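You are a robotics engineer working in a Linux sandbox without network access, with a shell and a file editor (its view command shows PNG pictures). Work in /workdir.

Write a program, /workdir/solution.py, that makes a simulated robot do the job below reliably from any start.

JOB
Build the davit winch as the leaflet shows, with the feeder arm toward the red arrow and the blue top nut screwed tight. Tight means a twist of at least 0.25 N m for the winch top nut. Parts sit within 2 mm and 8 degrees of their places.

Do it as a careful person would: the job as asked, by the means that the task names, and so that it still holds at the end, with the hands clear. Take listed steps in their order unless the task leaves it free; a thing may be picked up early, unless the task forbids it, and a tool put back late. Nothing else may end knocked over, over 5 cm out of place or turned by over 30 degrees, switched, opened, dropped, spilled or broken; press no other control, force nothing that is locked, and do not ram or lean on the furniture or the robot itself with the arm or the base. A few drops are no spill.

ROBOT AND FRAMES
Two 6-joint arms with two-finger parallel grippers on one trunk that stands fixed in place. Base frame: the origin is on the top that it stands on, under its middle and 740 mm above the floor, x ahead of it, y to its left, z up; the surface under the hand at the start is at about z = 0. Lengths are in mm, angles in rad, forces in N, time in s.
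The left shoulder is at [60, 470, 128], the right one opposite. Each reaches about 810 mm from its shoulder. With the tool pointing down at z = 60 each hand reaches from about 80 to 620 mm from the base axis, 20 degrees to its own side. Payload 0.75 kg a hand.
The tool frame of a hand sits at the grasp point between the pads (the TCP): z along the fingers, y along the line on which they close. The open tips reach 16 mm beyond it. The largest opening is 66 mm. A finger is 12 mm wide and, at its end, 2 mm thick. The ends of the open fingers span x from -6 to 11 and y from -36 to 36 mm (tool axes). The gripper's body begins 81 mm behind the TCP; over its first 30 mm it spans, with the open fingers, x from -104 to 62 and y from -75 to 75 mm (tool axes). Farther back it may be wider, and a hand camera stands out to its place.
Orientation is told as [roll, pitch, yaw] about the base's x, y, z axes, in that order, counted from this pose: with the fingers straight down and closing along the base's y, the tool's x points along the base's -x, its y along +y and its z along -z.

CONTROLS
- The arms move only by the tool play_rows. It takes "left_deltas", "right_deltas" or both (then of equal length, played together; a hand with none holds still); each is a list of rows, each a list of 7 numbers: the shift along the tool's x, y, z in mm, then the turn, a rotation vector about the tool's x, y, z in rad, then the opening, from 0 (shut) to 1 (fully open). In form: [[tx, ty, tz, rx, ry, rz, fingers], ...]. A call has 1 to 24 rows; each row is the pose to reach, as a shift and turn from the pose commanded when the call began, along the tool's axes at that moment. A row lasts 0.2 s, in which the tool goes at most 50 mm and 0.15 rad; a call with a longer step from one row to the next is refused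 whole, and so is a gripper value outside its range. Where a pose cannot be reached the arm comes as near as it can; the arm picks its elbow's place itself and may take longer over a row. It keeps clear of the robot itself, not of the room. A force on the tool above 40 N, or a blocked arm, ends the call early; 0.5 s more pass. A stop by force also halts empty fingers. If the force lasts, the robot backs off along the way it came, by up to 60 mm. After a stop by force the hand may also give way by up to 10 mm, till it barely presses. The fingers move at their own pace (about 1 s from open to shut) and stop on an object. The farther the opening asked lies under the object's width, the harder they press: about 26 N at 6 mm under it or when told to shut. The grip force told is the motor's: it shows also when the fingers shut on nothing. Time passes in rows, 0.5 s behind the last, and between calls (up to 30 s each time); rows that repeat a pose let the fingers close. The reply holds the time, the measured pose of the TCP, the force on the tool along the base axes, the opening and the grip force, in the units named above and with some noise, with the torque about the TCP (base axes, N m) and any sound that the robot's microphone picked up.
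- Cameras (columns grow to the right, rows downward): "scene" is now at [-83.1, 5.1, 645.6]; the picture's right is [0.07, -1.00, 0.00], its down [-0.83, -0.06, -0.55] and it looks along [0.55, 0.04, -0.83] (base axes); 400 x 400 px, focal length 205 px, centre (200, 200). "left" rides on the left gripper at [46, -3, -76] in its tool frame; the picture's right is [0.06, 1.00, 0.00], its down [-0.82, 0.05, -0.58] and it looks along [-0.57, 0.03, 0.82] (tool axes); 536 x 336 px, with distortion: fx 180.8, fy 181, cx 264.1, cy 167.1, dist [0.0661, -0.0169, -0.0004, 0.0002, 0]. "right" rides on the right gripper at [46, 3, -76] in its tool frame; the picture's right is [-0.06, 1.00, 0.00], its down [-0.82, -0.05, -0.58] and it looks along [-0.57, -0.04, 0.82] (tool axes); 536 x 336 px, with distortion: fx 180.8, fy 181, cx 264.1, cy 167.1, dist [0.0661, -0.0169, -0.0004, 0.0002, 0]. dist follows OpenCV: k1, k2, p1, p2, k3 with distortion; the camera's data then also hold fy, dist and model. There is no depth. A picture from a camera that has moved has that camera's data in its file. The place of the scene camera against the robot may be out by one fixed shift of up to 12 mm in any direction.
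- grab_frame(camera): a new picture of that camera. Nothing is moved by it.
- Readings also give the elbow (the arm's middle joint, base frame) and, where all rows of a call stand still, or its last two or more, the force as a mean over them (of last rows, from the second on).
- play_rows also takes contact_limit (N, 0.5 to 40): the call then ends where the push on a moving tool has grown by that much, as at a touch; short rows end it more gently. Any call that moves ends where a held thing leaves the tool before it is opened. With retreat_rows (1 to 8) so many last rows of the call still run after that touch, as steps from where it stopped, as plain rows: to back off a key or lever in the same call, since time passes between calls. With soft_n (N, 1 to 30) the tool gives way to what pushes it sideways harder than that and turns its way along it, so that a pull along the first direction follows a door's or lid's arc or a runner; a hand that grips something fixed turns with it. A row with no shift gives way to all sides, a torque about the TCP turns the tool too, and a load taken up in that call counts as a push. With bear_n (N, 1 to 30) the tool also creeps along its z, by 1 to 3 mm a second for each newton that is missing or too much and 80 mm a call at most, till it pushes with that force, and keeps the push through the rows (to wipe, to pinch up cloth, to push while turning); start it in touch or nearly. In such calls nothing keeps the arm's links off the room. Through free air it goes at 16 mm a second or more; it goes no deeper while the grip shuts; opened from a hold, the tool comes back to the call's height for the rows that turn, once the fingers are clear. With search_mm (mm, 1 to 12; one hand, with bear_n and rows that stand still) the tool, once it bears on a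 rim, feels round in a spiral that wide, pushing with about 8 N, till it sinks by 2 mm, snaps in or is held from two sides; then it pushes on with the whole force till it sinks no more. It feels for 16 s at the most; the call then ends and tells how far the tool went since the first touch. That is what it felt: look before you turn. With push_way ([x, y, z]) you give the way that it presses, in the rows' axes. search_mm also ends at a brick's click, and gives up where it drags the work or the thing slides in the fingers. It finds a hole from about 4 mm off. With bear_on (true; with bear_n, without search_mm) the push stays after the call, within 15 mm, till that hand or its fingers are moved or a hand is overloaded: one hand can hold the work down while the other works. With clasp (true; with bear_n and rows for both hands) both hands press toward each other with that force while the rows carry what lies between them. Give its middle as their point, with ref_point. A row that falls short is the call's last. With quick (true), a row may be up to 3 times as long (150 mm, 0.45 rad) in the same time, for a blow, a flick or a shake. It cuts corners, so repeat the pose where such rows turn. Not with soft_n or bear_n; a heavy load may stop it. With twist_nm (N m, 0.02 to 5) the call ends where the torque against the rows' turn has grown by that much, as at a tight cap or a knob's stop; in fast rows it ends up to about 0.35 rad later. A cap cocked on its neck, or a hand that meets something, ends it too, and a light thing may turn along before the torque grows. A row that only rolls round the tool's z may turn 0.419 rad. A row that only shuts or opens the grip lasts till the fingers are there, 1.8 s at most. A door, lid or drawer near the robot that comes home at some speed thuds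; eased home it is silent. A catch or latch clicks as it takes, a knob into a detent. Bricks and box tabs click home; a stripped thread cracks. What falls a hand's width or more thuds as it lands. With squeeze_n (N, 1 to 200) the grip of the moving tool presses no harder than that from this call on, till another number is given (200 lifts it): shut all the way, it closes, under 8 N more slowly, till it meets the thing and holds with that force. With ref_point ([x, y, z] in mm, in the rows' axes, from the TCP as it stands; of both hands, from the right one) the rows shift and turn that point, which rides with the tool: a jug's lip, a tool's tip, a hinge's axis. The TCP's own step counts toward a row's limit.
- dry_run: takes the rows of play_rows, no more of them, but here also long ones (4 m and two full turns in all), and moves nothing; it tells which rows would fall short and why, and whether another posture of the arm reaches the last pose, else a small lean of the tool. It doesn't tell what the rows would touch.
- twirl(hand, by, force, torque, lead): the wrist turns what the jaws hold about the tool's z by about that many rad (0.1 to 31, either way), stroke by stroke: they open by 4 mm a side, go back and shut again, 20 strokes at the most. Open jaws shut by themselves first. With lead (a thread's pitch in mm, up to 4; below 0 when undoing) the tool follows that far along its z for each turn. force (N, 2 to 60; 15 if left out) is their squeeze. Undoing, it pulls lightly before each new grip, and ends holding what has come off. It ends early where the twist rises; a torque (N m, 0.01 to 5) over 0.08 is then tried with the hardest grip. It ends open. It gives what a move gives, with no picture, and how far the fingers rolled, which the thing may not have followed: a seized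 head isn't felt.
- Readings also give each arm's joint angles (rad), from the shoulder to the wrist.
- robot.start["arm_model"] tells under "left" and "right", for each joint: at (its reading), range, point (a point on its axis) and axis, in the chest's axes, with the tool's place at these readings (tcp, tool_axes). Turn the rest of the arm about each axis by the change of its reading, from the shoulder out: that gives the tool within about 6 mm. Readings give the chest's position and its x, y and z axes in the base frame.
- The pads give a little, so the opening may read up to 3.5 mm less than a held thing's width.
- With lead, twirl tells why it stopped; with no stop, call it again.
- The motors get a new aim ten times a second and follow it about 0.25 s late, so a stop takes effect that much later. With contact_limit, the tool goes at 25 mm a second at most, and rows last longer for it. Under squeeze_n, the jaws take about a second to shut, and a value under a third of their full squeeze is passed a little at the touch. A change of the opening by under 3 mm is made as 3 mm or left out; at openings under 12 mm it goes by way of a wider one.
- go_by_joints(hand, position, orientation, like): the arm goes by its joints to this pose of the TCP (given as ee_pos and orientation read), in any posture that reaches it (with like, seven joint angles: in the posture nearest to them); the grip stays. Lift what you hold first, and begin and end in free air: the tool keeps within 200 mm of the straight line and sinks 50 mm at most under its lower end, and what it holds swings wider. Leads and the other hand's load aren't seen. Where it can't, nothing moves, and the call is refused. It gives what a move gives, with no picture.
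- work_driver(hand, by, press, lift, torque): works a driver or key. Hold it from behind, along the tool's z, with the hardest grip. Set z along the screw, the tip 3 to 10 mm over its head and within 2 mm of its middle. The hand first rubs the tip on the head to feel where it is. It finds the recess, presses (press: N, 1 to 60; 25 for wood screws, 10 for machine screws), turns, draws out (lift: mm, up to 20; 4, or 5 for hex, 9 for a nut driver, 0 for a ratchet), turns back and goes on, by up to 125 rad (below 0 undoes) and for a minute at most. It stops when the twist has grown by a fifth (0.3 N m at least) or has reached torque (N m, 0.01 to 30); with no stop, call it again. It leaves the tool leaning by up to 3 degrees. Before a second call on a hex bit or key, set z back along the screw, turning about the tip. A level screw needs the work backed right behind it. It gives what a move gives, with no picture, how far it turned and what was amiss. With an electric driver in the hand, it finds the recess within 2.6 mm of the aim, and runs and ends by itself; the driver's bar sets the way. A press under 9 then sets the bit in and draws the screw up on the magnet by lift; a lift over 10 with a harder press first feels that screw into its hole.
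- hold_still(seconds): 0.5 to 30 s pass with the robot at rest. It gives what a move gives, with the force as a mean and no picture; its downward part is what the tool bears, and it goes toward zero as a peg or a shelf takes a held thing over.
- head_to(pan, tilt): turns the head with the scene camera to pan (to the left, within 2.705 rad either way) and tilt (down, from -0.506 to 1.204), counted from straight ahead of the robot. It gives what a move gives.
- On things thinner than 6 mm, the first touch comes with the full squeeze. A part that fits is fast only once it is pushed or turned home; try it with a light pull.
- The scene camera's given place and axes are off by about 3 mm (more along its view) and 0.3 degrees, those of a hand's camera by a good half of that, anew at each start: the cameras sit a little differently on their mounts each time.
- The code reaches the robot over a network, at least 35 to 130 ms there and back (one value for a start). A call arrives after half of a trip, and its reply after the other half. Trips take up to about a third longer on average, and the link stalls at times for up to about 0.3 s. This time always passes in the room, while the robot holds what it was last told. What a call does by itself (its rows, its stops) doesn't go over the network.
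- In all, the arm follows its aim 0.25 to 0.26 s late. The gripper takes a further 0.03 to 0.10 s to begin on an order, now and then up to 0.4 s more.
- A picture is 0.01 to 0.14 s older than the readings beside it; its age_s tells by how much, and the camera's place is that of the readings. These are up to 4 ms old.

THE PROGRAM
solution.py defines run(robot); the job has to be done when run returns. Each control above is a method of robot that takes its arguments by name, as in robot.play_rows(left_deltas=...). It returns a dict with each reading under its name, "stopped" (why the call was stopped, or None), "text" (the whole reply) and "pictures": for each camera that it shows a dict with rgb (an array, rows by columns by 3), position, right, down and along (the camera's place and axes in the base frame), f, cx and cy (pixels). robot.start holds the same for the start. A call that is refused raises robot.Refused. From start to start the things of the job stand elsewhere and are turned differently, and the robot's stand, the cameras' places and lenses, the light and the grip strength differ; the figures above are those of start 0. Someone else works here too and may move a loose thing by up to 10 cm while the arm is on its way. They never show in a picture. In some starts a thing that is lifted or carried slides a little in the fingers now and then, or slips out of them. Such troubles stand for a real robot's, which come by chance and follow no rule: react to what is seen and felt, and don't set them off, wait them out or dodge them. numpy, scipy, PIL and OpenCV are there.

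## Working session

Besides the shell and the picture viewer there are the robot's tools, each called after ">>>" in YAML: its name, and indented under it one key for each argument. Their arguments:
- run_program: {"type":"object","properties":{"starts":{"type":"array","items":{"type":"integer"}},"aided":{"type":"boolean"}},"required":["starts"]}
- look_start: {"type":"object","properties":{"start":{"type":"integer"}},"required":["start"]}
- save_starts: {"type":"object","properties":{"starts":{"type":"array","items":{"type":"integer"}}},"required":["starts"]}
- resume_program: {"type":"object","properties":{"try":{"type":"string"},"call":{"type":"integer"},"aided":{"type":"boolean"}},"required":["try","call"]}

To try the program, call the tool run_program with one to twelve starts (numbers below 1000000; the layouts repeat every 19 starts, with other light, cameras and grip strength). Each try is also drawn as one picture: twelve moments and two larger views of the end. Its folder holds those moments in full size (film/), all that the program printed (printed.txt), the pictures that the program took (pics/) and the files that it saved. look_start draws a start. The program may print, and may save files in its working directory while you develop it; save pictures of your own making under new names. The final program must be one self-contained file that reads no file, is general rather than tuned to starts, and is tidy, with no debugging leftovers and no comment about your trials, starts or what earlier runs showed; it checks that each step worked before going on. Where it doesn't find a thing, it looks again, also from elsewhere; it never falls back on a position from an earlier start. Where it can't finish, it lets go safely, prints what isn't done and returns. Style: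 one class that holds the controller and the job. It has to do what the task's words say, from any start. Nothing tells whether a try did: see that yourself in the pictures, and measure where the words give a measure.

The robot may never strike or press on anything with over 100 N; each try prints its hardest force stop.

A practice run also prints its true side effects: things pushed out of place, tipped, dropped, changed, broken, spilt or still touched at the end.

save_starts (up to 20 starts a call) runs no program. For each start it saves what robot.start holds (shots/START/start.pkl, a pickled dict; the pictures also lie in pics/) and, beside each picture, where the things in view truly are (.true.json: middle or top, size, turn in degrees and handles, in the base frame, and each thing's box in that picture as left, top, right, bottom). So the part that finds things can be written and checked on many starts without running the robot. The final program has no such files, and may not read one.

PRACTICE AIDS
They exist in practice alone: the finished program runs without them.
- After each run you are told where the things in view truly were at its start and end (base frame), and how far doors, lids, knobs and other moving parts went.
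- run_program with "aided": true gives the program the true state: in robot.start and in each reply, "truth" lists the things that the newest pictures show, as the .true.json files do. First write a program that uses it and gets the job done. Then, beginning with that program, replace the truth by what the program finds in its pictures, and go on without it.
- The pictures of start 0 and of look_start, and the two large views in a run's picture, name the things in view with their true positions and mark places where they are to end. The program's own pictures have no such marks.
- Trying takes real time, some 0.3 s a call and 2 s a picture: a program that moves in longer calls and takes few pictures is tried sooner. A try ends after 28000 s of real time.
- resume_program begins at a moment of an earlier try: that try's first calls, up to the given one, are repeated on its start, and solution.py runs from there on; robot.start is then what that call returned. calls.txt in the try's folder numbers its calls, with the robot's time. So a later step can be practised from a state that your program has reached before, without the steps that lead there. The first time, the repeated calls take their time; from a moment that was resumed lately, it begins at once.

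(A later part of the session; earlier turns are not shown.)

```bash
cd /workdir && cat src/c_shapes.py src/d_find.py
```

```text
from b_vision import *  #DEV


# ---------------------------------------------------------------- the kit
# A thing's frame has its origin under its axis. Tiers are (radius, bottom, top), rims (radius, level)
# and prisms (counter-clockwise corners, bottom, top).

MAT = 9.0
LEAFLET = Record(length=420, foot=-96, ridge=50, height=265)
SOCKET, POCKET = 36.25, 36.2
PLATE = [(90, 85), (-90, 85), (-90, -85), (90, -85)]
ARROW = [(86.65, 0), (64.85, 15.3), (64.85, -15.3)]
POCKET_WALL = np.array([(9, 2.3), (-5.5, 5.3), (-8.7, 3), (-8.7, -3), (-5.5, -5.3), (9, -2.3)])
PLATE_TOP, DISC_TOP, POCKET_TOP, SOCKET_TOP, COLLAR_TOP, POST_TOP = 20.2, 36.0, 43.2, 45.2, 66.8, 161.0
PEDESTAL = [(0, 0, 60, PLATE_TOP, 35), (0, 0, 18.1, 35, COLLAR_TOP), (0, 0, 13.9, COLLAR_TOP, 141),
            (0, 0, 12.5, 141, 153), (0, 0, 11, 153, POST_TOP)]


def hexagon(flats):
    return np.array([flats / math.sqrt(3) * heading(math.pi / 6 + k * math.pi / 3)[:2] for k in range(6)])


def toothed(teeth, root, tip, foot, land):
    """Corners of a gear; foot and land are the shares of a pitch that a tooth takes at root and tip."""
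    steps = [(root, -foot), (tip, -land), (tip, land), (root, foot)]
    return np.array([r * heading((k + share / 2) * 2 * math.pi / teeth)[:2] for k in range(teeth) for r, share in steps])


def shape(height, radius, hold, face, colour, **more):
    """A kind of part.

    hold:   the level of the fingertips on it, and its width there
    face:   a ring (level, inner and outer radius) by whose colour it is told, and that colour's range
    period: the turn after which it looks the same (0 if round)
    rests:  the level at which it lies in the kit, and holder the tiers of what it stands in there
    bulk:   cylinders (x, radius, bottom, top) that take up its room
    across: the directions in which the fingers may close on it (None: any)
    """
    usual = dict(tiers=[], rims=[], prisms=[], period=0.0, rests=MAT, holder=[], bulk=[(0, radius, 0, height)],
                 across=None)
    return Record(height=height, radius=radius, level=hold[0], width=hold[1], face=face, colour=np.array(colour),
                  **{**usual, **more})


TURN = 2 * math.pi
PAWL = np.array([(8.6, 1.45), (-5.75, 4.9), (-8.5, 2.4), (-8.5, -2.4), (-5.75, -4.9), (8.6, -1.45)])
FEEDER_ARM = np.array([(45.5, -7.4), (45.5, 7.4), (21, 7.4), (21, -7.4)])
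STEEL = [(-0.8, 0.18, 0.01), (0.85, 0.36, 0.17)]
WOOD = [(-0.25, 0.36, -0.26), (0.45, 0.57, -0.08)]
SHAPES = {
    'pawl': shape(19, 9, (9.5, 9), (19, 0, 3), STEEL, prisms=[(PAWL, 0, 19)], period=TURN,
                  bulk=[(-3.5, 5, 0, 19), (4.5, 4, 0, 19)], across=np.radians([13.5, -13.5, 166.5, -166.5])),
    'axle': shape(30.6, 4, (14, 8), (9.3, 7, 10), WOOD, tiers=[(4.05, 0, 30.4)], holder=[(11, 0, 9.3)]),
    'large gear': shape(10, 16.1, (2, 32), (10, 5.5, 12.5), [(-0.8, 0.34, -0.62), (0.6, 0.58, -0.16)],
                        prisms=[(toothed(16, 13.6, 16.15, 0.69, 0.32), 0, 10)], rims=[(4.15, 10)], period=TURN / 16),
    'small gear': shape(10, 11.6, (2, 23), (10, 5.2, 8.5), STEEL,
                        prisms=[(toothed(11, 9.1, 11.65, 0.68, 0.32), 0, 10)], rims=[(4.15, 10)], period=TURN / 11),
    'thrust ring': shape(7.6, 23.5, (1.2, 47), (7.4, 16, 22), [(-0.4, 0.95, -0.2), (0.4, 1.7, 0.12)],
                         tiers=[(23.5, 0, 7.4)], rims=[(14.35, 7.4)]),
    'bearing': shape(15.6, 19.6, (3.5, 39), (15.5, 15.5, 18.5), [(-0.7, 0.1, 0.03), (0.2, 0.35, 0.18)],
                     tiers=[(19.65, 0, 15.5)], rims=[(14.35, 15.5)]),
    'spacer': shape(9, 19, (1.5, 38), (8.9, 15.5, 18), [(0.5, 0.22, 0.0), (1.2, 0.42, 0.16)],
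                    tiers=[(19, 0, 8.9)], rims=[(14.35, 8.9)]),
    'drum': shape(79, 59, (64, 56), (79, 21.5, 26.5), STEEL, tiers=[(28, 58, 79)], rims=[(19.92, 79)],
                  bulk=[(0, 59, 0, 42), (0, 48, 42, 53), (0, 28, 53, 79)]),
    'jaw': shape(13.6, 37, (6, 48), (13.4, 16.5, 22.5), [(-0.7, 0.17, 0.07), (0.7, 0.34, 0.2)],
                 tiers=[(37, 0, 1.9), (24, 4.9, 13.4)], rims=[(14.9, 13.4)], bulk=[(0, 37, 0, 4), (0, 24, 4, 13.6)]),
    'feeder arm': shape(8.3, 21, (1.2, 42), (8.3, 15, 19.5), STEEL, tiers=[(20.9, 0, 8.3)], period=TURN,
                        prisms=[(hexagon(24.1), 8.3, 8.3), (FEEDER_ARM, 8.3, 8.3)], rests=38.2, holder=[(18, -29, 0)],
                        bulk=[(0, 21, 0, 8.3), (27, 8, 0, 8.3), (40, 8, -24, 8.3)],
                        across=np.radians([a + b for a in (0, 180) for b in range(-50, 51, 10)])),
    'spindle': shape(97, 10.8, (87.5, 21.6), (34.5, 11, 16.5), WOOD, tiers=[(8.05, 0, 85.5), (10.8, 85.5, 97)],
                     holder=[(17.9, 0, 34.5)], bulk=[(0, 8, 0, 85.5), (0, 10.8, 85.5, 97)]),
    'top nut': shape(14, 20, (3, 40), (14, 13, 17.5), [(-0.5, -0.25, 0.36), (0.3, 0.18, 0.8)],
                     prisms=[(toothed(12, 18.6, 20.1, 0.75, 0.28), 0, 14)], rims=[(11.6, 14)], period=TURN / 12),
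}


def prism_edges(corners, low, high, eye):
    top = loop(corners, high, 3.5, 0.25)
    if len(corners) > 8 or low == high:
        return top
    edges = [top, facing(loop(corners, low, 3.5, 0.25), eye)]
    sides = np.roll(corners, -1, 0) - corners
    shows = sides[:, 1] * (eye[0] - corners[:, 0]) - sides[:, 0] * (eye[1] - corners[:, 1]) > 0
    for corner in corners[shows != np.roll(shows, 1)]:
        edges.append(segment([*corner, low], [*corner, high], 6))
    return np.vstack(edges)


def part_outline(form, eye, tiers=()):
    """The edges of a part that show from the eye; further tiers are those of its holder."""
    tiers = list(form.tiers) + list(tiers)
    edges = [rim(radius, z) for radius, z in form.rims] + [prism_edges(*prism, eye) for prism in form.prisms]
    for radius, low, high in tiers:
        edges += [rim(radius, high), facing(rim(radius, low), eye),
                  flanks(radius, low, high, eye, count=int(np.clip((high - low) / 3, 1, 12)))]
    edges = np.vstack(edges)
    hidden = behind(edges[:, :3], eye, [(0, 0, *tier) for tier in tiers])
    for radius, low, high in tiers:
        hidden |= (norm(edges[:, :2]) < radius - 1) & (edges[:, 2] > low - 0.1) & (edges[:, 2] < high - 0.1)
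    return edges[~hidden]


PEDESTAL_EDGES = np.vstack(
    [loop(PLATE, PLATE_TOP, 9, 0.06), loop(ARROW, PLATE_TOP, 5), rim(8.35, POST_TOP, count=24),
     rim(10.8, POST_TOP, count=24), rim(18.1, COLLAR_TOP, count=24)]
    + [rim(radius, SOCKET_TOP, (side * SOCKET, 0)) for side in (1, -1) for radius in (4.2, 8.42)]
    + [loop(side * (POCKET_WALL + (0, POCKET)), POCKET_TOP, 3.5, 0.25) for side in (1, -1)])


def pedestal_outline(eye, covers=()):
    """The edges of the pedestal that show; covers are the cylinders of what stands on or before it."""
    edges = np.vstack([PEDESTAL_EDGES, rim(60, 34.7), facing(rim(60, PLATE_TOP), eye),
                       flanks(18.1, DISC_TOP, COLLAR_TOP, eye, count=6), flanks(13.9, COLLAR_TOP, 141, eye, count=14)])
    hidden = behind(edges[:, :3], eye, PEDESTAL, 0.8)
    for x, y, radius, low, high in covers:
        hidden |= behind(edges[:, :3], eye, [(x, y, radius, low, high)], 1.5)
        hidden |= (norm(edges[:, :2] - (x, y)) < radius + 0.5) & (edges[:, 2] > low - 1) & (edges[:, 2] < high + 0.5)
    return edges[~hidden]


# ---------------------------------------------------------------- the gripper (tool frame)

def finger_outline(gap):
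    edges = []
    for side in (1, -1):
        near, far, inner, back, outer = [(x, side * (gap / 2 + y), z) for x, y, z in (
            (8.1, 0, 15.1), (-1.6, 0, 15.1), (-17.6, 4.33, -30.9), (8.1, 2.48, 15.1), (14.6, 14.85, -15.9))]
        edges += [segment(near, far, 6, 0.2), segment(far, inner, 14, 0.05), segment(back, outer, 14, 0.05)]
    return np.vstack(edges)


FINGER_TIP = np.array([(8.1, 0, 15.1), (-1.6, 0, 15.1), (8.1, 2.5, 15.1), (-17.6, 4.3, -30.9), (14.6, 15, -15.9),
                       (17, 0, -16), (25, 2, -45), (-25, 4, -55)])
FINGER_ROOT = np.array([(16, 9, -16), (14.6, 15, -15.9), (17, 40, -38), (24, 45, -50), (30, 3, -62), (-27, 5, -66),
                        (27, 45, -70)])


def mask_fingers(view, mount, gap):
    for side in (1, -1):
        for piece in (FINGER_TIP, FINGER_ROOT):
            blot(view, apply(inverse(mount), (piece + (0, gap / 2, 0)) * (1, side, 1)), 5)
    view.blind[int(view.centre[1] + 0.85 * view.focal[1]):] = 1
from c_shapes import *  #DEV


# ---------------------------------------------------------------- coarse search in a picture

def from_above(view, centre, z, half, step):
    """The picture redrawn as a map of the level z (rows along y, columns along x), and where it shows anything."""
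    ticks = np.arange(-round(half / step), round(half / step) + 1) * step
    places = np.stack([*np.meshgrid(centre[0] + ticks, centre[1] + ticks), np.full((len(ticks),) * 2, z)], -1)
    points = apply(inverse(view.camera), places)
    uv = project(view, points)
    return Record(rgb=sample(view.soft, uv), places=places, step=step, shown=(points[..., 2] > 15) & in_sight(view, uv))


def greenness(rgb):
    return np.clip((rgb[..., 1] - rgb[..., 0]) / (rgb[..., 1] + 6) / 0.12 - 0.4, 0, 1) * (rgb[..., 1] > 0.92 * rgb[..., 2])


def slide(image, kernel):
    return cv2.filter2D(image.astype(np.float32), -1, kernel.astype(np.float32), borderType=cv2.BORDER_CONSTANT)


def spot_pedestal(view, centre, half, yaws):
    """The pose at which grey plate, bronze disc, red arrow and the mat around them match best, and the match."""
    chart = from_above(view, centre, PLATE_TOP + 4, half + 130, 3.0)
    _, warm, red = np.moveaxis(tints(chart.rgb), -1, 0)
    green = greenness(chart.rgb)
    arrow = np.clip((red - 0.55) / 0.3, 0, 1)
    bronze = np.clip((warm - 0.25) / 0.25, 0, 1) * (1 - arrow)
    grey = np.clip(1.5 - (abs(warm) + abs(red)) / 0.3, 0, 1) * (1 - green) * (chart.rgb.mean(-1) > 45)
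    ticks = np.arange(-44, 45) * chart.step
    cells = np.stack(np.meshgrid(ticks, ticks), -1)
    best = (-1.0, None)
    for yaw in yaws:
        x, y = np.moveaxis(cells @ rot(2, yaw)[:2, :2], -1, 0)
        beyond, radius = np.maximum(abs(x) - 90, abs(y) - 85), np.hypot(x, y)
        regions = [(bronze, radius < 56, 0.25), (grey, (radius > 66) & (beyond < -2), 0.35),
                   (green, (beyond > 3) & (beyond < 18), 0.3), (arrow, np.hypot(x - 72, y) < 9, 0.1)]
        match = sum(weight * slide(look * chart.shown, region)
                    / np.maximum(slide(chart.shown, region), 0.6 * region.sum()) for look, region, weight in regions)
        at = np.unravel_index(match.argmax(), match.shape)
        if match[at] > best[0]:
            best = (float(match[at]), upright([*chart.places[at][:2], 0], yaw))
    return best[1], best[0]


def spot_mat(view, pedestal):
    """The mat's pose and half sides, from the green that lies around the pedestal."""
    chart = from_above(view, pedestal[:2, 3], MAT, 600, 4.0)
    green = ((greenness(chart.rgb) > 0.6) & chart.shown).astype(np.uint8)
    green = cv2.morphologyEx(green, cv2.MORPH_OPEN, np.ones((3, 3), np.uint8))
    around = norm(chart.places[..., :2] - pedestal[:2, 3]) < 115
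    pieces = cv2.connectedComponents(cv2.dilate(green | around, np.ones((5, 5), np.uint8)))[1]
    mat = (pieces == pieces[around][0]) & (green > 0)
    centre, sides, angle = cv2.minAreaRect(chart.places[mat][:, :2].astype(np.float32))
    return Record(place=upright([*centre, MAT], math.radians(angle)), half=np.array(sides) / 2)


def spot_leaflet(view, mat):
    """The pose at which the standing leaflet's printed face matches best, and the match."""
    _, warm, red = np.moveaxis(tints(view.soft), -1, 0)
    grey = view.soft.mean(-1)
    level = cv2.blur(grey, (7, 7))
    paper = np.clip((0.36 - warm) / 0.1, 0, 1) * np.clip((red + 0.12) / 0.08, 0, 1) * np.clip(level / 25 - 2, 0, 1)
    printed = paper * np.clip(cv2.blur(abs(grey - level), (7, 7)) / (level + 10) / 0.06, 0, 1)
    looks = np.dstack([printed, paper]).astype(np.float32)
    long, high = np.linspace(-0.95, 0.95, 9), np.linspace(0.05, 0.95, 5)
    inside = block(long, high, (0,))
    outside = np.vstack([block(long, (-0.07, 1.07), (0,)), block((-1.08, 1.08), high, (0,))])
    along, up, _ = np.vstack([inside, outside]).T
    face = np.c_[along * LEAFLET.length / 2, LEAFLET.foot + up * (LEAFLET.ridge - LEAFLET.foot), up * LEAFLET.height]

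    def best_of(centre, half, step, yaws):
        ticks = np.arange(-half, half + 1, step)
        places = block(centre[0] + ticks, centre[1] + ticks, (0,))
        matches = []
        for yaw in yaws:
            seen = sample(looks, pixels_of(view, places[:, None] + face @ rot(2, yaw).T))
            fronts = (mat.place[:3, 3] - places) @ heading(yaw - math.pi / 2) > -LEAFLET.foot
            matches.append((seen[:, :len(inside), 0].mean(1) - 0.6 * seen[:, len(inside):, 1].mean(1)) * fronts)
        i, j = np.unravel_index(np.argmax(matches), np.shape(matches))
        return upright(places[j], yaws[i]), float(matches[i][j])

    place, _ = best_of(mat.place[:2, 3], 440, 20, yaw_of(mat.place) + np.radians(
        [side + off for side in (0, 90, 180, 270) for off in (-8, 0, 8)]))
    place, match = best_of(place[:2, 3], 60, 4, yaw_of(place) + np.radians(np.arange(-8, 8.1, 1)))
    corners = [(side * LEAFLET.length / 2, y, z) for y, z, sides in (
        (LEAFLET.foot, 2, (-1, 1)), (LEAFLET.ridge, LEAFLET.height, (1, -1))) for side in sides]
    edges = np.vstack([segment(a, b, 25, 0.05) for a, b in zip(corners, corners[1:] + corners[:1])])
    fit = fit_outline(view, lambda eye: edges, inverse(view.camera) @ place, spread_of((15, 15, 3), (0.005, 0.005, 0.04)),
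                      (5, 4, 3, 2))
    place = view.camera @ fit.pose
    return upright([*place[:2, 3], 0], yaw_of(place)), match


def colour_code(rgb):
    """Brightness, red over green and blue over green, as logarithms."""
    r, g, b = np.moveaxis(np.log(rgb + 8), -1, 0)
    return np.stack([(r + g + b) / 3, r - g, b - g], -1)


def spot_part(view, form, centre, half, level, most=3):
    """Poses at which the face of such a part matches the picture best, each with its match."""
    step = 0.8 if form.radius < 18 else 1.25
    z, inner, outer = form.face
    edges = part_outline(form, np.array([0.0, 0.0, 1e4]), form.holder)
    edges = edges[(abs(edges[:, 2] - z) < 0.3) & (edges[:, 5] == 0)]
    size = int(norm(edges[:, :2]).max() / step) + 2
    chart = from_above(view, centre, level + z, half + size * step, step)
    mat = chart.shown & (greenness(chart.rgb) > 0.9)
    if mat.sum() < 200:
        return []
    code = colour_code(chart.rgb)
    slope = cv2.Sobel(code, -1, 1, 0, scale=0.25 / step) + 1j * cv2.Sobel(code, -1, 0, 1, scale=0.25 / step)
    field = (slope ** 2 * (1, 3, 3)).sum(-1) * chart.shown
    field = cv2.GaussianBlur(np.dstack([field.real, field.imag]) / (abs(field) + 0.012)[..., None], (0, 0), 0.7)
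    radius = np.hypot(*np.mgrid[-size:size + 1, -size:size + 1]) * step
    face = (radius >= inner) & (radius <= outer)
    share = slide(chart.shown, face) / face.sum()
    ground = np.median(code[mat], 0)
    colour = slide((code - ground) * chart.shown[..., None], face) / (face.sum() * np.maximum(share, 0.05))[..., None]
    misfit = norm((colour - np.clip(colour, *form.colour)) * (2, 4, 4))
    best, turn = np.full(share.shape, -1.0), np.zeros(share.shape)
    count = max(1, round(form.period / 0.2)) if form.period in (0, TURN) else 5
    for yaw in np.arange(count) * form.period / count:
        R = rot(2, yaw)[:2, :2]
        at, way = np.round(edges[:, :2] @ R.T / step).astype(int) + size, edges[:, 3:5] @ R.T
        kernel = np.zeros(face.shape, complex)
        np.add.at(kernel, (at[:, 1], at[:, 0]), -(way[:, 0] + 1j * way[:, 1]) ** 2 / len(edges))
        match = slide(field[..., 0], kernel.real) + slide(field[..., 1], kernel.imag)
        turn[match > best], best = yaw, np.maximum(best, match)
    best = np.where((share > 0.6) & (norm(chart.places[..., :2] - centre[:2]) < half), best - misfit, -1)
    found = []
    while len(found) < most and best.max() > 0.15:
        at = np.unravel_index(best.argmax(), best.shape)
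        found.append(Record(place=upright([*chart.places[at][:2], level], turn[at]), match=best[at], colour=colour[at]))
        best[norm(chart.places - chart.places[at]) < outer + 5] = -1
    return found


# ---------------------------------------------------------------- how far the arms are from their readings
# The errors are: six joint offsets, the give of five joints under weight, a shift of the arm's foot,
# and six joint offsets that are forgotten as the arm moves on.

ERROR_SPREAD = np.r_[0.02, 0.012, 0.012, 0.035, 0.035, 0.045, np.full(5, 0.006), 14.0, 14.0, 2.0, np.full(6, 0.002)]
PASSING = slice(14, 20)


def joint_errors(arm, q):
    """Matrix that turns the errors into joint angles at this posture."""
    tool, points, axes = forward(arm, q)
    places = [(points[1] + points[2]) / 2, (points[2] + points[3]) / 2, (points[3] + tool[:3, 3]) / 2]
    weights = [(0.8, 2), (0.7, 4), (1.0, 6)]
    loads = np.zeros(6)
    for place, (mass, joints) in zip(places, weights):
        loads[:joints] -= mass * (np.cross(place - points, UP) * axes).sum(1)[:joints]
    give = np.diag(loads / [1, 600, 400, 100, 100, 100])[:, 1:]
    return np.hstack([np.eye(6), give, np.zeros((6, 3)), np.eye(6)])


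def true_pose(arm, q, read):
    """Where the tool truly is, and how it moves (shift, turn; base axes) with each of the errors."""
    E = joint_errors(arm, q)
    tool, points, axes = forward(arm, q + E @ arm.errors)
    G = jacobian(tool, points, axes) @ E
    G[:3, 11:14] = np.eye(3)
    return shifted(tool @ inverse(forward(arm, q)[0]) @ read, arm.errors[11:14]), G


def readings_for(arm, tool):
    """The joint readings at which the tool truly has this pose; None if out of reach."""
    q = joints_for(arm, shifted(tool, -arm.errors[11:14]))
    if q is None:
        return None
    guess = q - arm.errors[:6]
    return q - joint_errors(arm, guess) @ arm.errors


def observe(arm, view, outline, place, spread, reaches, first=None, least=(0.5, 12)):
    """Fits a thing that is expected at place, and refines the arm's errors from it. None if it doesn't fit."""
    tool, G = true_pose(arm, view.joints, view.read)
    camera = tool @ arm.mount
    G = -adjoint(inverse(place) @ pose(p=tool[:3, 3])) @ G
    jitter = adjoint(inverse(place) @ camera)
    total = G @ arm.doubt @ G.T + jitter @ spread_of(0.15, 0.001) @ jitter.T + spread
    expected = inverse(camera) @ place
    fit = fit_outline(view, outline, expected, total, reaches, None if first is None else inverse(camera) @ first)
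    if fit.support < least[0] or fit.count < least[1]:
        return None
    surprise = np.linalg.solve(total, to_vector(inverse(expected) @ fit.pose))
    gain = np.linalg.solve(total, G @ arm.doubt).T
    fit.errors = arm.errors + arm.doubt @ G.T @ surprise
    fit.doubt = arm.doubt - gain @ (total - 3 * fit.spread @ np.linalg.solve(total + 2 * fit.spread, total)) @ gain.T
    fit.doubt = (fit.doubt + fit.doubt.T) / 2
    fit.place = place @ from_vector(spread @ surprise)
    fit.oddness = math.sqrt(max(0.0, surprise @ total @ surprise))
    return fit


def forget(arm, travel):
    """The passing errors fade with the angle that the joints have travelled."""
    keep = np.ones(len(ERROR_SPREAD))
    keep[PASSING] = np.exp(-abs(travel) / 0.15 - norm(travel) / 0.6 - 0.02)
    arm.errors = arm.errors * keep
    arm.doubt = arm.doubt * np.outer(keep, keep) + np.diag((1 - keep ** 2) * ERROR_SPREAD ** 2)
```

```bash
cd /workdir && cat src/e_plan.py src/f_motion.py; cat solution.py; cat dev/off.py dev/base1.py
```

```text
from d_find import *  #DEV


# ---------------------------------------------------------------- room for the arms

MAST = (0, 10, 50, 700)
HAND_BODY = np.vstack([block((-27, 0, 27), np.linspace(-75, 75, 11), (-77,)),
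                       block((-27, 27), np.linspace(-75, 75, 11), (-100,)),
                       block((-104, -88, -72, -57), (-22, 0, 22), (-85, -130)),
                       block((-42, 45, 62), (-20, 0, 20), (-81, -110)), block((-35, 35), (-40, 0, 40), (-135, -170))])


def hand_points(gap):
    """Points on the surface of the gripper, in the tool's frame."""
    z = np.array([15.5, 8, 0, -10, -20, -30, -42, -55, -66])
    far, near = np.interp(-z, (-15.5, 55), (-3, -27)), np.interp(-z, (-15.5, 55), (8.5, 30))
    thick = np.interp(-z, (-15.5, 10, 40, 55), (2.5, 8.5, 23, 32))
    finger = np.vstack([np.c_[x, gap / 2 + y, z] for x in (far, (far + near) / 2, near) for y in (0 * z, thick)])
    return np.vstack([finger, finger * (1, -1, 1), HAND_BODY])


def part_points(form):
    return np.vstack([rim(radius, z, (x, 0), 12)[:, :3] for x, radius, low, high in form.bulk for z in (low, high)])


def cylinders_of(bulk, place):
    """Rows of (x, y, radius, top) in the base frame."""
    return [(*apply(place, (x, 0, 0))[:2], radius, place[2, 3] + high) for x, radius, low, high in bulk]


def beyond(*gaps):
    gaps = np.stack(np.broadcast_arrays(*gaps), -1)
    return norm(np.maximum(gaps, 0)) + np.minimum(gaps.max(-1), 0)


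def from_leaflet(leaflet, points):
    along, across, z = apply(inverse(leaflet), points).T
    off = np.c_[across - LEAFLET.ridge, z - LEAFLET.height]
    slopes = np.where(off[:, :1] < 0, LEAFLET.foot, -LEAFLET.foot) - LEAFLET.ridge
    slopes = np.c_[slopes, np.full(len(z), -LEAFLET.height)]
    off -= np.clip((off * slopes).sum(1) / (slopes ** 2).sum(1), 0, 1)[:, None] * slopes
    return beyond(abs(along) - LEAFLET.length / 2, norm(off) * np.where(off[:, 1] > 0, 1, -1))


def clearance(room, points, floor=True):
    """How near these points come to anything in the room."""
    low, high = points.min(0), points.max(0)
    things = room.cylinders
    reach = things[:, 2:3] + 40
    things = things[((things[:, :2] > low[:2] - reach) & (things[:, :2] < high[:2] + reach)).all(1)
                    & (things[:, 3] > low[2] - 40)]
    x, y, z = apply(inverse(room.pedestal), points).T
    least = min(40.0, beyond(abs(x) - 90, abs(y) - 85, z - PLATE_TOP).min(), low[2] - MAT if floor else 40.0,
                from_leaflet(room.leaflet, points).min() - 8)
    if len(things):
        radial = np.hypot(points[:, :1] - things[:, 0], points[:, 1:2] - things[:, 1]) - things[:, 2]
        least = min(least, beyond(radial, points[:, 2:] - things[:, 3]).min())
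    return least


def link_clearance(room, arm, q):
    """How far the surfaces of upper arm and forearm stay from the leaflet and the mast."""
    shoulder, elbow, wrist = forward(arm, q)[1][1:4] + arm.errors[11:14]
    corner = shoulder + arm.upper * math.cos(arm.bend) * (math.sin(q[1]) * heading(q[0]) + math.cos(q[1]) * UP)
    share = np.linspace(0.05, 1, 24)[:, None]
    points = np.vstack([a + share * (b - a) for a, b in ((shoulder, corner), (elbow, wrist))])
    return min(from_leaflet(room.leaflet, points).min(), (norm(points[:, :2] - MAST[:2]) - MAST[2]).min()) - 28


def posture(room, arm, tool):
    """Joint angles for this pose that are well inside the arm's range, with the links' clearance; or None."""
    q = joints_for(arm, shifted(tool, -arm.errors[11:14]))
    if q is None or not 0.3 < q[4] < 2.08 or abs(q[3]) > 1.9 or q[2] < 0.3:
        return None
    if (q < arm.limits[:, 0] + 0.12).any() or (q > arm.limits[:, 1] - 0.12).any():
        return None
    spare = link_clearance(room, arm, q)
    return Record(q=q, spare=spare) if spare > 0 else None


def grasp_pose(form, place, yaw, tilt):
    """The tool's pose with the pads across the part's axis and the lowest point of the fingers at its hold."""
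    R = tool_axes(yaw, tilt)
    tcp = place[:3, 3] - R @ (3, 0, 11.5)
    tcp[2] = place[2, 3] + form.level - min((R @ (x, 0, 15.5))[2] for x in (-2, 8.3))
    return pose(R, tcp)


def route(room, arm, start, goal, points):
    """Joint angles along a free way between two poses of the tool, rising at either end if need be; or None."""
    def sweep(a, b):
        count = int(abs(b - a) @ (600, 600, 450, 150, 200, 80) / 25) + 1
        return a + np.arange(1, count + 1)[:, None] / count * (b - a)

    def free(qs, margin):
        return all(clearance(room, apply(shifted(forward(arm, q)[0], arm.errors[11:14]), points)) > margin
                   and link_clearance(room, arm, q) > spare for q in qs)

    def column(end):
        steps = [joints_for(arm, shifted(end, -arm.errors[11:14]))]
        margin = min(6.0, clearance(room, apply(end, points)) - 1.5)
        for rise in range(30, 301, 30):
            higher = joints_for(arm, shifted(end, rise * UP - arm.errors[11:14]))
            if higher is None or not 0.2 < higher[4] < 2.15 or not free([higher], margin):
                break
            steps.append(higher)
        return steps

    ends = [joints_for(arm, shifted(end, -arm.errors[11:14])) for end in (start, goal)]
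    if ends[0] is None or ends[1] is None:
        return None
    spare = min(5.0, *[link_clearance(room, arm, q) - 2 for q in ends])
    ups, downs = column(start), column(goal)
    pairs = sorted(np.ndindex(len(ups), len(downs)), key=lambda p: (sum(p), abs(p[0] - p[1])))
    for margin in (18, 9):
        roomy = [[free([q], margin) for q in steps] for steps in (ups, downs)]
        for i, j in pairs:
            across = sweep(ups[i], downs[j])
            if roomy[0][i] and roomy[1][j] and free(across[::3], margin) and free(across, margin):
                return np.array(ups[:i + 1] + list(across) + downs[:j][::-1])
    return None
from e_plan import *  #DEV


class Setback(Exception):
    """A step didn't go as it should."""


class Winch:
    """The controller of both arms, and the job."""

    def __init__(self, robot):
        self.robot = robot
        self.reply = robot.start
        self.arms = [self.make_arm(name) for name in ('left', 'right')]
        self.pedestal = self.leaflet = self.mat = None
        self.loose, self.fitted, self.holders = [], [], []

    # ------------------------------------------------------------ moving

    def make_arm(self, name):
        arm = arm_dimensions(self.reply['arm_model'][name], np.array(self.reply['chest position'], float))
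        arm.name, arm.held, arm.opening = name, None, 66.0
        arm.errors, arm.doubt = np.zeros(len(ERROR_SPREAD)), np.diag(ERROR_SPREAD ** 2)
        # How far each joint ends beyond its command after a move down (first row) or up (second row).
        arm.lags = np.array([[3, 24, 16, 4, 4, 4], [-3, 0, 0, -4, -4, -4]]) / 1000
        arm.q = np.array(self.reply[name + '_joint angles'])[[0, 1, 3, 4, 5, 6]]
        self.read(arm)
        arm.command = arm.read
        arm.given = arm.mount = inverse(arm.read) @ camera_pose(self.reply['pictures'][name])
        return arm

    def read(self, arm):
        turn = Rotation.from_euler('xyz', self.reply[arm.name + '_orientation']).as_matrix()
        arm.read = pose(turn @ POINTING_DOWN, self.reply[arm.name + '_ee_pos'])
        arm.gap = self.reply[arm.name + '_finger_gap']
        q = joints_for(arm, arm.read)
        if q is not None:
            forget(arm, q - arm.q)
            arm.q = q

    def tool(self, arm):
        """Where the tool truly is."""
        return true_pose(arm, arm.q, arm.read)[0]

    def play(self, arm, poses, **options):
        """Commands these poses, one a row. False if the robot stopped on the way."""
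        for first in range(0, len(poses), 24):
            back = inverse(arm.command)
            rows = [[*map(float, to_vector(back @ M)), arm.opening / 66] for M in poses[first:first + 24]]
            self.reply = self.robot.play_rows(**{arm.name + '_deltas': rows}, **options)
            self.read(arm)
            reset = self.reply['stopped'] or 'is now the measured' in self.reply['text']
            arm.command = arm.read if reset else poses[first + len(rows) - 1]
            if reset:
                return False
        return True

    def follow(self, arm, path, pace=1.0, **options):
        """Leads the joints' readings along this path, commanding ahead by what each joint trails."""
        start, lag = arm.q, arm.q - joints_for(arm, arm.command)
        commands, last, moved = [start - lag], start, np.zeros(6)
        for q in path:
            going = abs(q - last) > 0.0012
            step = np.where(going, q - last, 0)
            moved = np.where(step * moved < 0, step, moved + step)
            lag = np.where(going, np.where(step > 0, arm.lags[1], arm.lags[0]), lag)
            last = np.where(going, q, last)
            commands.append(last - lag)
        commands = np.array(commands)
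        poses = [forward(arm, q)[0] for q in commands]
        steps = np.array([to_vector(inverse(a) @ b) for a, b in zip(poses, poses[1:])])
        length = np.r_[0, np.cumsum(np.maximum(norm(steps[:, :3]) / 40, norm(steps[:, 3:]) / 0.12) / pace + 1e-6)]
        count = math.ceil(length[-1] + min(1.5, 3 * length[-1]))
        speeds = np.minimum(1, (np.minimum(np.arange(count) + 0.3, np.arange(count)[::-1]) + 0.6) / 1.9)
        marks = np.cumsum(speeds) / speeds.sum() * length[-1]
        rows = [forward(arm, [np.interp(mark, length, joint) for joint in commands.T])[0] for mark in marks]
        done = self.play(arm, rows + rows[-1:], **options)
        if done and not options:
            learned = abs(moved) > 0.004
            arm.lags[(moved > 0).astype(int)[learned], learned] = (arm.q - commands[-1])[learned]
        return done

    def straight(self, arm, goal, pace=0.5, **options):
        """Moves the tool along a line to this true pose."""
        start = self.tool(arm)
        way = to_vector(inverse(start) @ goal)
        count = int(max(norm(way[:3]) / 12, norm(way[3:]) / 0.1)) + 1
        path = [readings_for(arm, start @ from_vector(way * (k + 1) / count)) for k in range(count)]
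        if any(q is None for q in path):
            raise Setback('out of reach')
        return self.follow(arm, path, pace, **options)

    def travel(self, arm, goal):
        """Moves the tool to this true pose by a way that is clear of everything."""
        points = hand_points(arm.gap)
        if arm.held:
            points = np.vstack([points, apply(arm.grip, part_points(arm.held.form))])
        path = route(self.room(), arm, self.tool(arm), goal, points)
        if path is None:
            raise Setback('no free way')
        if not self.follow(arm, [q - joint_errors(arm, q - arm.errors[:6]) @ arm.errors for q in path[1:]]):
            raise Setback('the arm was stopped on its way')

    def set_gap(self, arm, gap, **options):
        rows = math.ceil(abs(gap - arm.gap) / 14) + 1
        arm.opening = min(66.0, gap)
        self.play(arm, [arm.command] * rows, **options)

    def room(self, without=None):
        """What stands in the way of the arms."""
        rows = [MAST] + self.holders + cylinders_of([(x, r, low, high) for x, _, r, low, high in PEDESTAL], self.pedestal)
        for side in (1, -1):
            rows += [(*apply(self.pedestal, (side * SOCKET, 0, 0))[:2], 8.5, SOCKET_TOP),
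                     (*apply(self.pedestal, (0, side * POCKET, 0))[:2], 10, POCKET_TOP)]
        for part in self.loose + self.fitted:
            if part is not without:
                rows += cylinders_of(part.form.bulk, part.place)
        return Record(cylinders=np.array(rows), pedestal=self.pedestal, leaflet=self.leaflet)
import sys; sys.path.insert(0,'/workdir/dev')
import numpy as np, cv2, math, os, pickle
from kin import *
def Rz(a): return rotv([0,0,a])
def ori(yaw,tilt): return Rz(np.radians(yaw))@rpy(0,-np.radians(tilt),0)
IDX=[0,1,3,4,5,6]
class B:
    def __init__(s,robot):
        s.r=robot; s.last=robot.start
        s.cmd={h:s.pose(h) for h in('left','right')}
        s.g={h:min(1,s.last[h+'_finger_gap']/66) for h in('left','right')}
        s.log=[]; s.arm={h:Arm(robot.start['arm_model'][h]) for h in('left','right')}
        s.tag=''
    def pose(s,h):
        return np.array(s.last[h+'_ee_pos'],float), rpy(*s.last[h+'_orientation'])
    def q(s,h): return np.array(s.last[h+'_joint angles'])[IDX]
    def keep(s,rep):
        s.last=rep; return rep
    def note(s,**kw):
        s.log.append(dict(rep=s.last,cmd=dict(s.cmd),tag=s.tag,**kw))
    def sync(s,h,p,R):
        e=Rot.from_matrix(R@R0).as_euler('xyz')
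        s.keep(s.r.go_by_joints(hand=h,position=list(map(float,p)),orientation=list(map(float,e))))
        s.cmd[h]=(np.array(p,float),R); s.note()
    def rows(s,h,poses,g=None,**kw):
        p0,Rc=s.cmd[h]
        if g is None:g=s.g[h]
        rows=[list(map(float,[*(Rc.T@(p-p0)),*Rot.from_matrix(Rc.T@R).as_rotvec(),g])) for p,R in poses]
        rep=s.keep(s.r.play_rows(**{h+'_deltas':rows},**kw))
        s.cmd[h]=poses[-1]; s.g[h]=g
        if rep['stopped']:
            print('STOP',rep['stopped']); s.cmd[h]=s.pose(h)
        if 'short' in rep['text']: print('SHORT',rep['text'].split('\n')[-1])
        s.note(); return rep
    def move(s,h,p,R=None,g=None,v=40,w=0.13,hold=0,**kw):
        p0,Rc=s.cmd[h]
        if R is None:R=Rc
        p=np.array(p,float); rv=Rot.from_matrix(Rc.T@R).as_rotvec()
        n=max(1,int(math.ceil(max(np.linalg.norm(p-p0)/v,np.linalg.norm(rv)/w))))
        poses=[(p0+(p-p0)*k/n,Rc@rotv(rv*k/n)) for k in list(range(1,n+1))+[n]*hold]
        for i in range(0,len(poses),24):
            rep=s.rows(h,poses[i:i+24],g,**kw)
            if rep['stopped']: break
        return rep
    def pic(s,c):
        s.keep(s.r.grab_frame(camera=c)); s.note(pic=c); return s.last['pictures'][c]
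    def save(s):
        pickle.dump(dict(start=s.r.start,log=s.log),open('log.pkl','wb'))
LEFT=[([340,110,235],-45,10),([330,110,205],-45,0),([440,130,200],-35,15),([560,200,170],-30,25),
([520,124,110],-37,30),([535,112,50],-37,45),([600,190,60],-28,45),([665,245,55],-20,45),([600,280,130],-20,25),([585,302,80],-20,20),
([560,330,80],-60,40),([470,260,160],-30,10),([420,230,170],-30,30),([380,130,210],-45,10),([230,70,190],-80,15),([195,55,140],-75,40),([300,60,220],-45,10),([340,70,205],-45,0)]
RIGHT=[([250,-170,290],45,55),([250,-170,230],45,55),([210,-170,170],60,10),([260,-120,150],45,15),([300,-20,200],55,35),([205,-255,70],45,0),([204,-256,45],33,40),([251,-209,50],45,0),([297,-163,50],45,20),([330,-128,65],45,35),([233,-28,55],60,30),([177,-85,55],60,30),([124,-138,55],60,0),([330,-350,200],20,0)]
import time
def run(robot):
    b=B(robot); t0=time.time(); print('wall start',time.strftime('%H:%M:%S'))
    try: job(b)
    finally: b.save(); print('wall end',time.strftime('%H:%M:%S'),time.time()-t0)
def job(b):
    b.move('right',[330,-350,230],rpy(0,0,0.3))
    b.sync('left',[420,400,270],ori(-20,0)); b.pic('scene')
    for p,y,t in LEFT:
        b.move('left',p,ori(y,t),hold=1); b.pic('left')
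    b.sync('right',[300,-250,230],ori(40,20))
    for i,(p,y,t) in enumerate(RIGHT):
        b.move('right',p,ori(y,t),hold=1); b.pic('right')
        if i==1:
            b.move('left',[340,70,205],ori(45,0),hold=1); b.pic('right'); b.move('left',[420,400,270],ori(-20,0))
import sys,glob,pickle,time; sys.path[:0]=['/workdir/dev','/workdir/src']
from d_find import *
import vis0
np.set_printoptions(precision=2,suppress=True,linewidth=200)
IDX=[0,1,3,4,5,6]
def toolpose(rep,h): return pose(Rotation.from_euler('xyz',rep[h+'_orientation']).as_matrix()@POINTING_DOWN,rep[h+'_ee_pos'])
def mkarm(S,h):
    a=arm_dimensions(S['arm_model'][h],np.array([0,0,128.])); a.name=h
    a.given=inverse(toolpose(S,h))@camera_pose(S['pictures'][h])
    r=fit_outline(make_view(S['pictures'][h]),lambda eye:finger_outline(66),inverse(a.given),spread_of([1.3,1.3,2],.002),(12,7,4,2,2),frame=np.eye(4))
    a.mount=inverse(r.pose); a.errors=np.zeros(20); a.doubt=np.diag(ERROR_SPREAD**2); a.q=None
    return a
def mkview(a,p):
    v=make_view(p); v.read=v.camera@inverse(a.given); v.joints=joints_for(a,v.read)
    if v.joints is None: v.joints=np.array(p['rep'][a.name+'_joint angles'])[IDX]*([-1,1,1,-1,1,-1] if a.name=='left' else 1)
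    mask_fingers(v,a.mount,p['rep'][a.name+'_finger_gap']); aim(a,v); return v
def aim(a,v): v.camera=true_pose(a,v.joints,v.read)[0]@a.mount
PED=upright([357.3,74.3,0],math.pi/4)
def overlay(v,items,sc=2):
    im=None
    for M,out in items:
        e=out(inverse(M)[:3,3]); P=apply(M,e[:,:3]); uv=project(v,P); ok=(P[:,2]>15)&in_sight(v,uv)
        im=vis0.draw({'rgb':v.rgb},uv[ok],sc,img=im)
    return im
import sys; sys.path.insert(0,'/workdir/dev')
import numpy as np, cv2, math, os, pickle
from kin import *
def Rz(a): return rotv([0,0,a])
def ori(yaw,tilt): return Rz(np.radians(yaw))@rpy(0,-np.radians(tilt),0)
IDX=[0,1,3,4,5,6]
class B:
    def __init__(s,robot):
        s.r=robot; s.last=robot.start
        s.cmd={h:s.pose(h) for h in('left','right')}
        s.g={h:min(1,s.last[h+'_finger_gap']/66) for h in('left','right')}
        s.log=[]; s.arm={h:Arm(robot.start['arm_model'][h]) for h in('left','right')}
        s.tag=''
    def pose(s,h):
        return np.array(s.last[h+'_ee_pos'],float), rpy(*s.last[h+'_orientation'])
    def q(s,h): return np.array(s.last[h+'_joint angles'])[IDX]
    def keep(s,rep):
        s.last=rep; return rep
    def note(s,**kw):
        s.log.append(dict(rep=s.last,cmd=dict(s.cmd),tag=s.tag,**kw))
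    def sync(s,h,p,R):
        e=Rot.from_matrix(R@R0).as_euler('xyz')
        s.keep(s.r.go_by_joints(hand=h,position=list(map(float,p)),orientation=list(map(float,e))))
        s.cmd[h]=(np.array(p,float),R); s.note()
    def rows(s,h,poses,g=None,**kw):
        p0,Rc=s.cmd[h]
        if g is None:g=s.g[h]
        rows=[list(map(float,[*(Rc.T@(p-p0)),*Rot.from_matrix(Rc.T@R).as_rotvec(),g])) for p,R in poses]
        rep=s.keep(s.r.play_rows(**{h+'_deltas':rows},**kw))
        s.cmd[h]=poses[-1]; s.g[h]=g
        if rep['stopped']:
            print('STOP',rep['stopped']); s.cmd[h]=s.pose(h)
        if 'short' in rep['text']: print('SHORT',rep['text'].split('\n')[-1])
        s.note(); return rep
    def move(s,h,p,R=None,g=None,v=40,w=0.13,hold=0,**kw):
        p0,Rc=s.cmd[h]
        if R is None:R=Rc
        p=np.array(p,float); rv=Rot.from_matrix(Rc.T@R).as_rotvec()
        n=max(1,int(math.ceil(max(np.linalg.norm(p-p0)/v,np.linalg.norm(rv)/w))))
        poses=[(p0+(p-p0)*k/n,Rc@rotv(rv*k/n)) for k in list(range(1,n+1))+[n]*hold]
        for i in range(0,len(poses),24):
            rep=s.rows(h,poses[i:i+24],g,**kw)
            if rep['stopped']: break
        return rep
    def pic(s,c):
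        s.keep(s.r.grab_frame(camera=c)); s.note(pic=c); return s.last['pictures'][c]
    def save(s):
        pickle.dump(dict(start=s.r.start,log=s.log),open('log.pkl','wb'))
```

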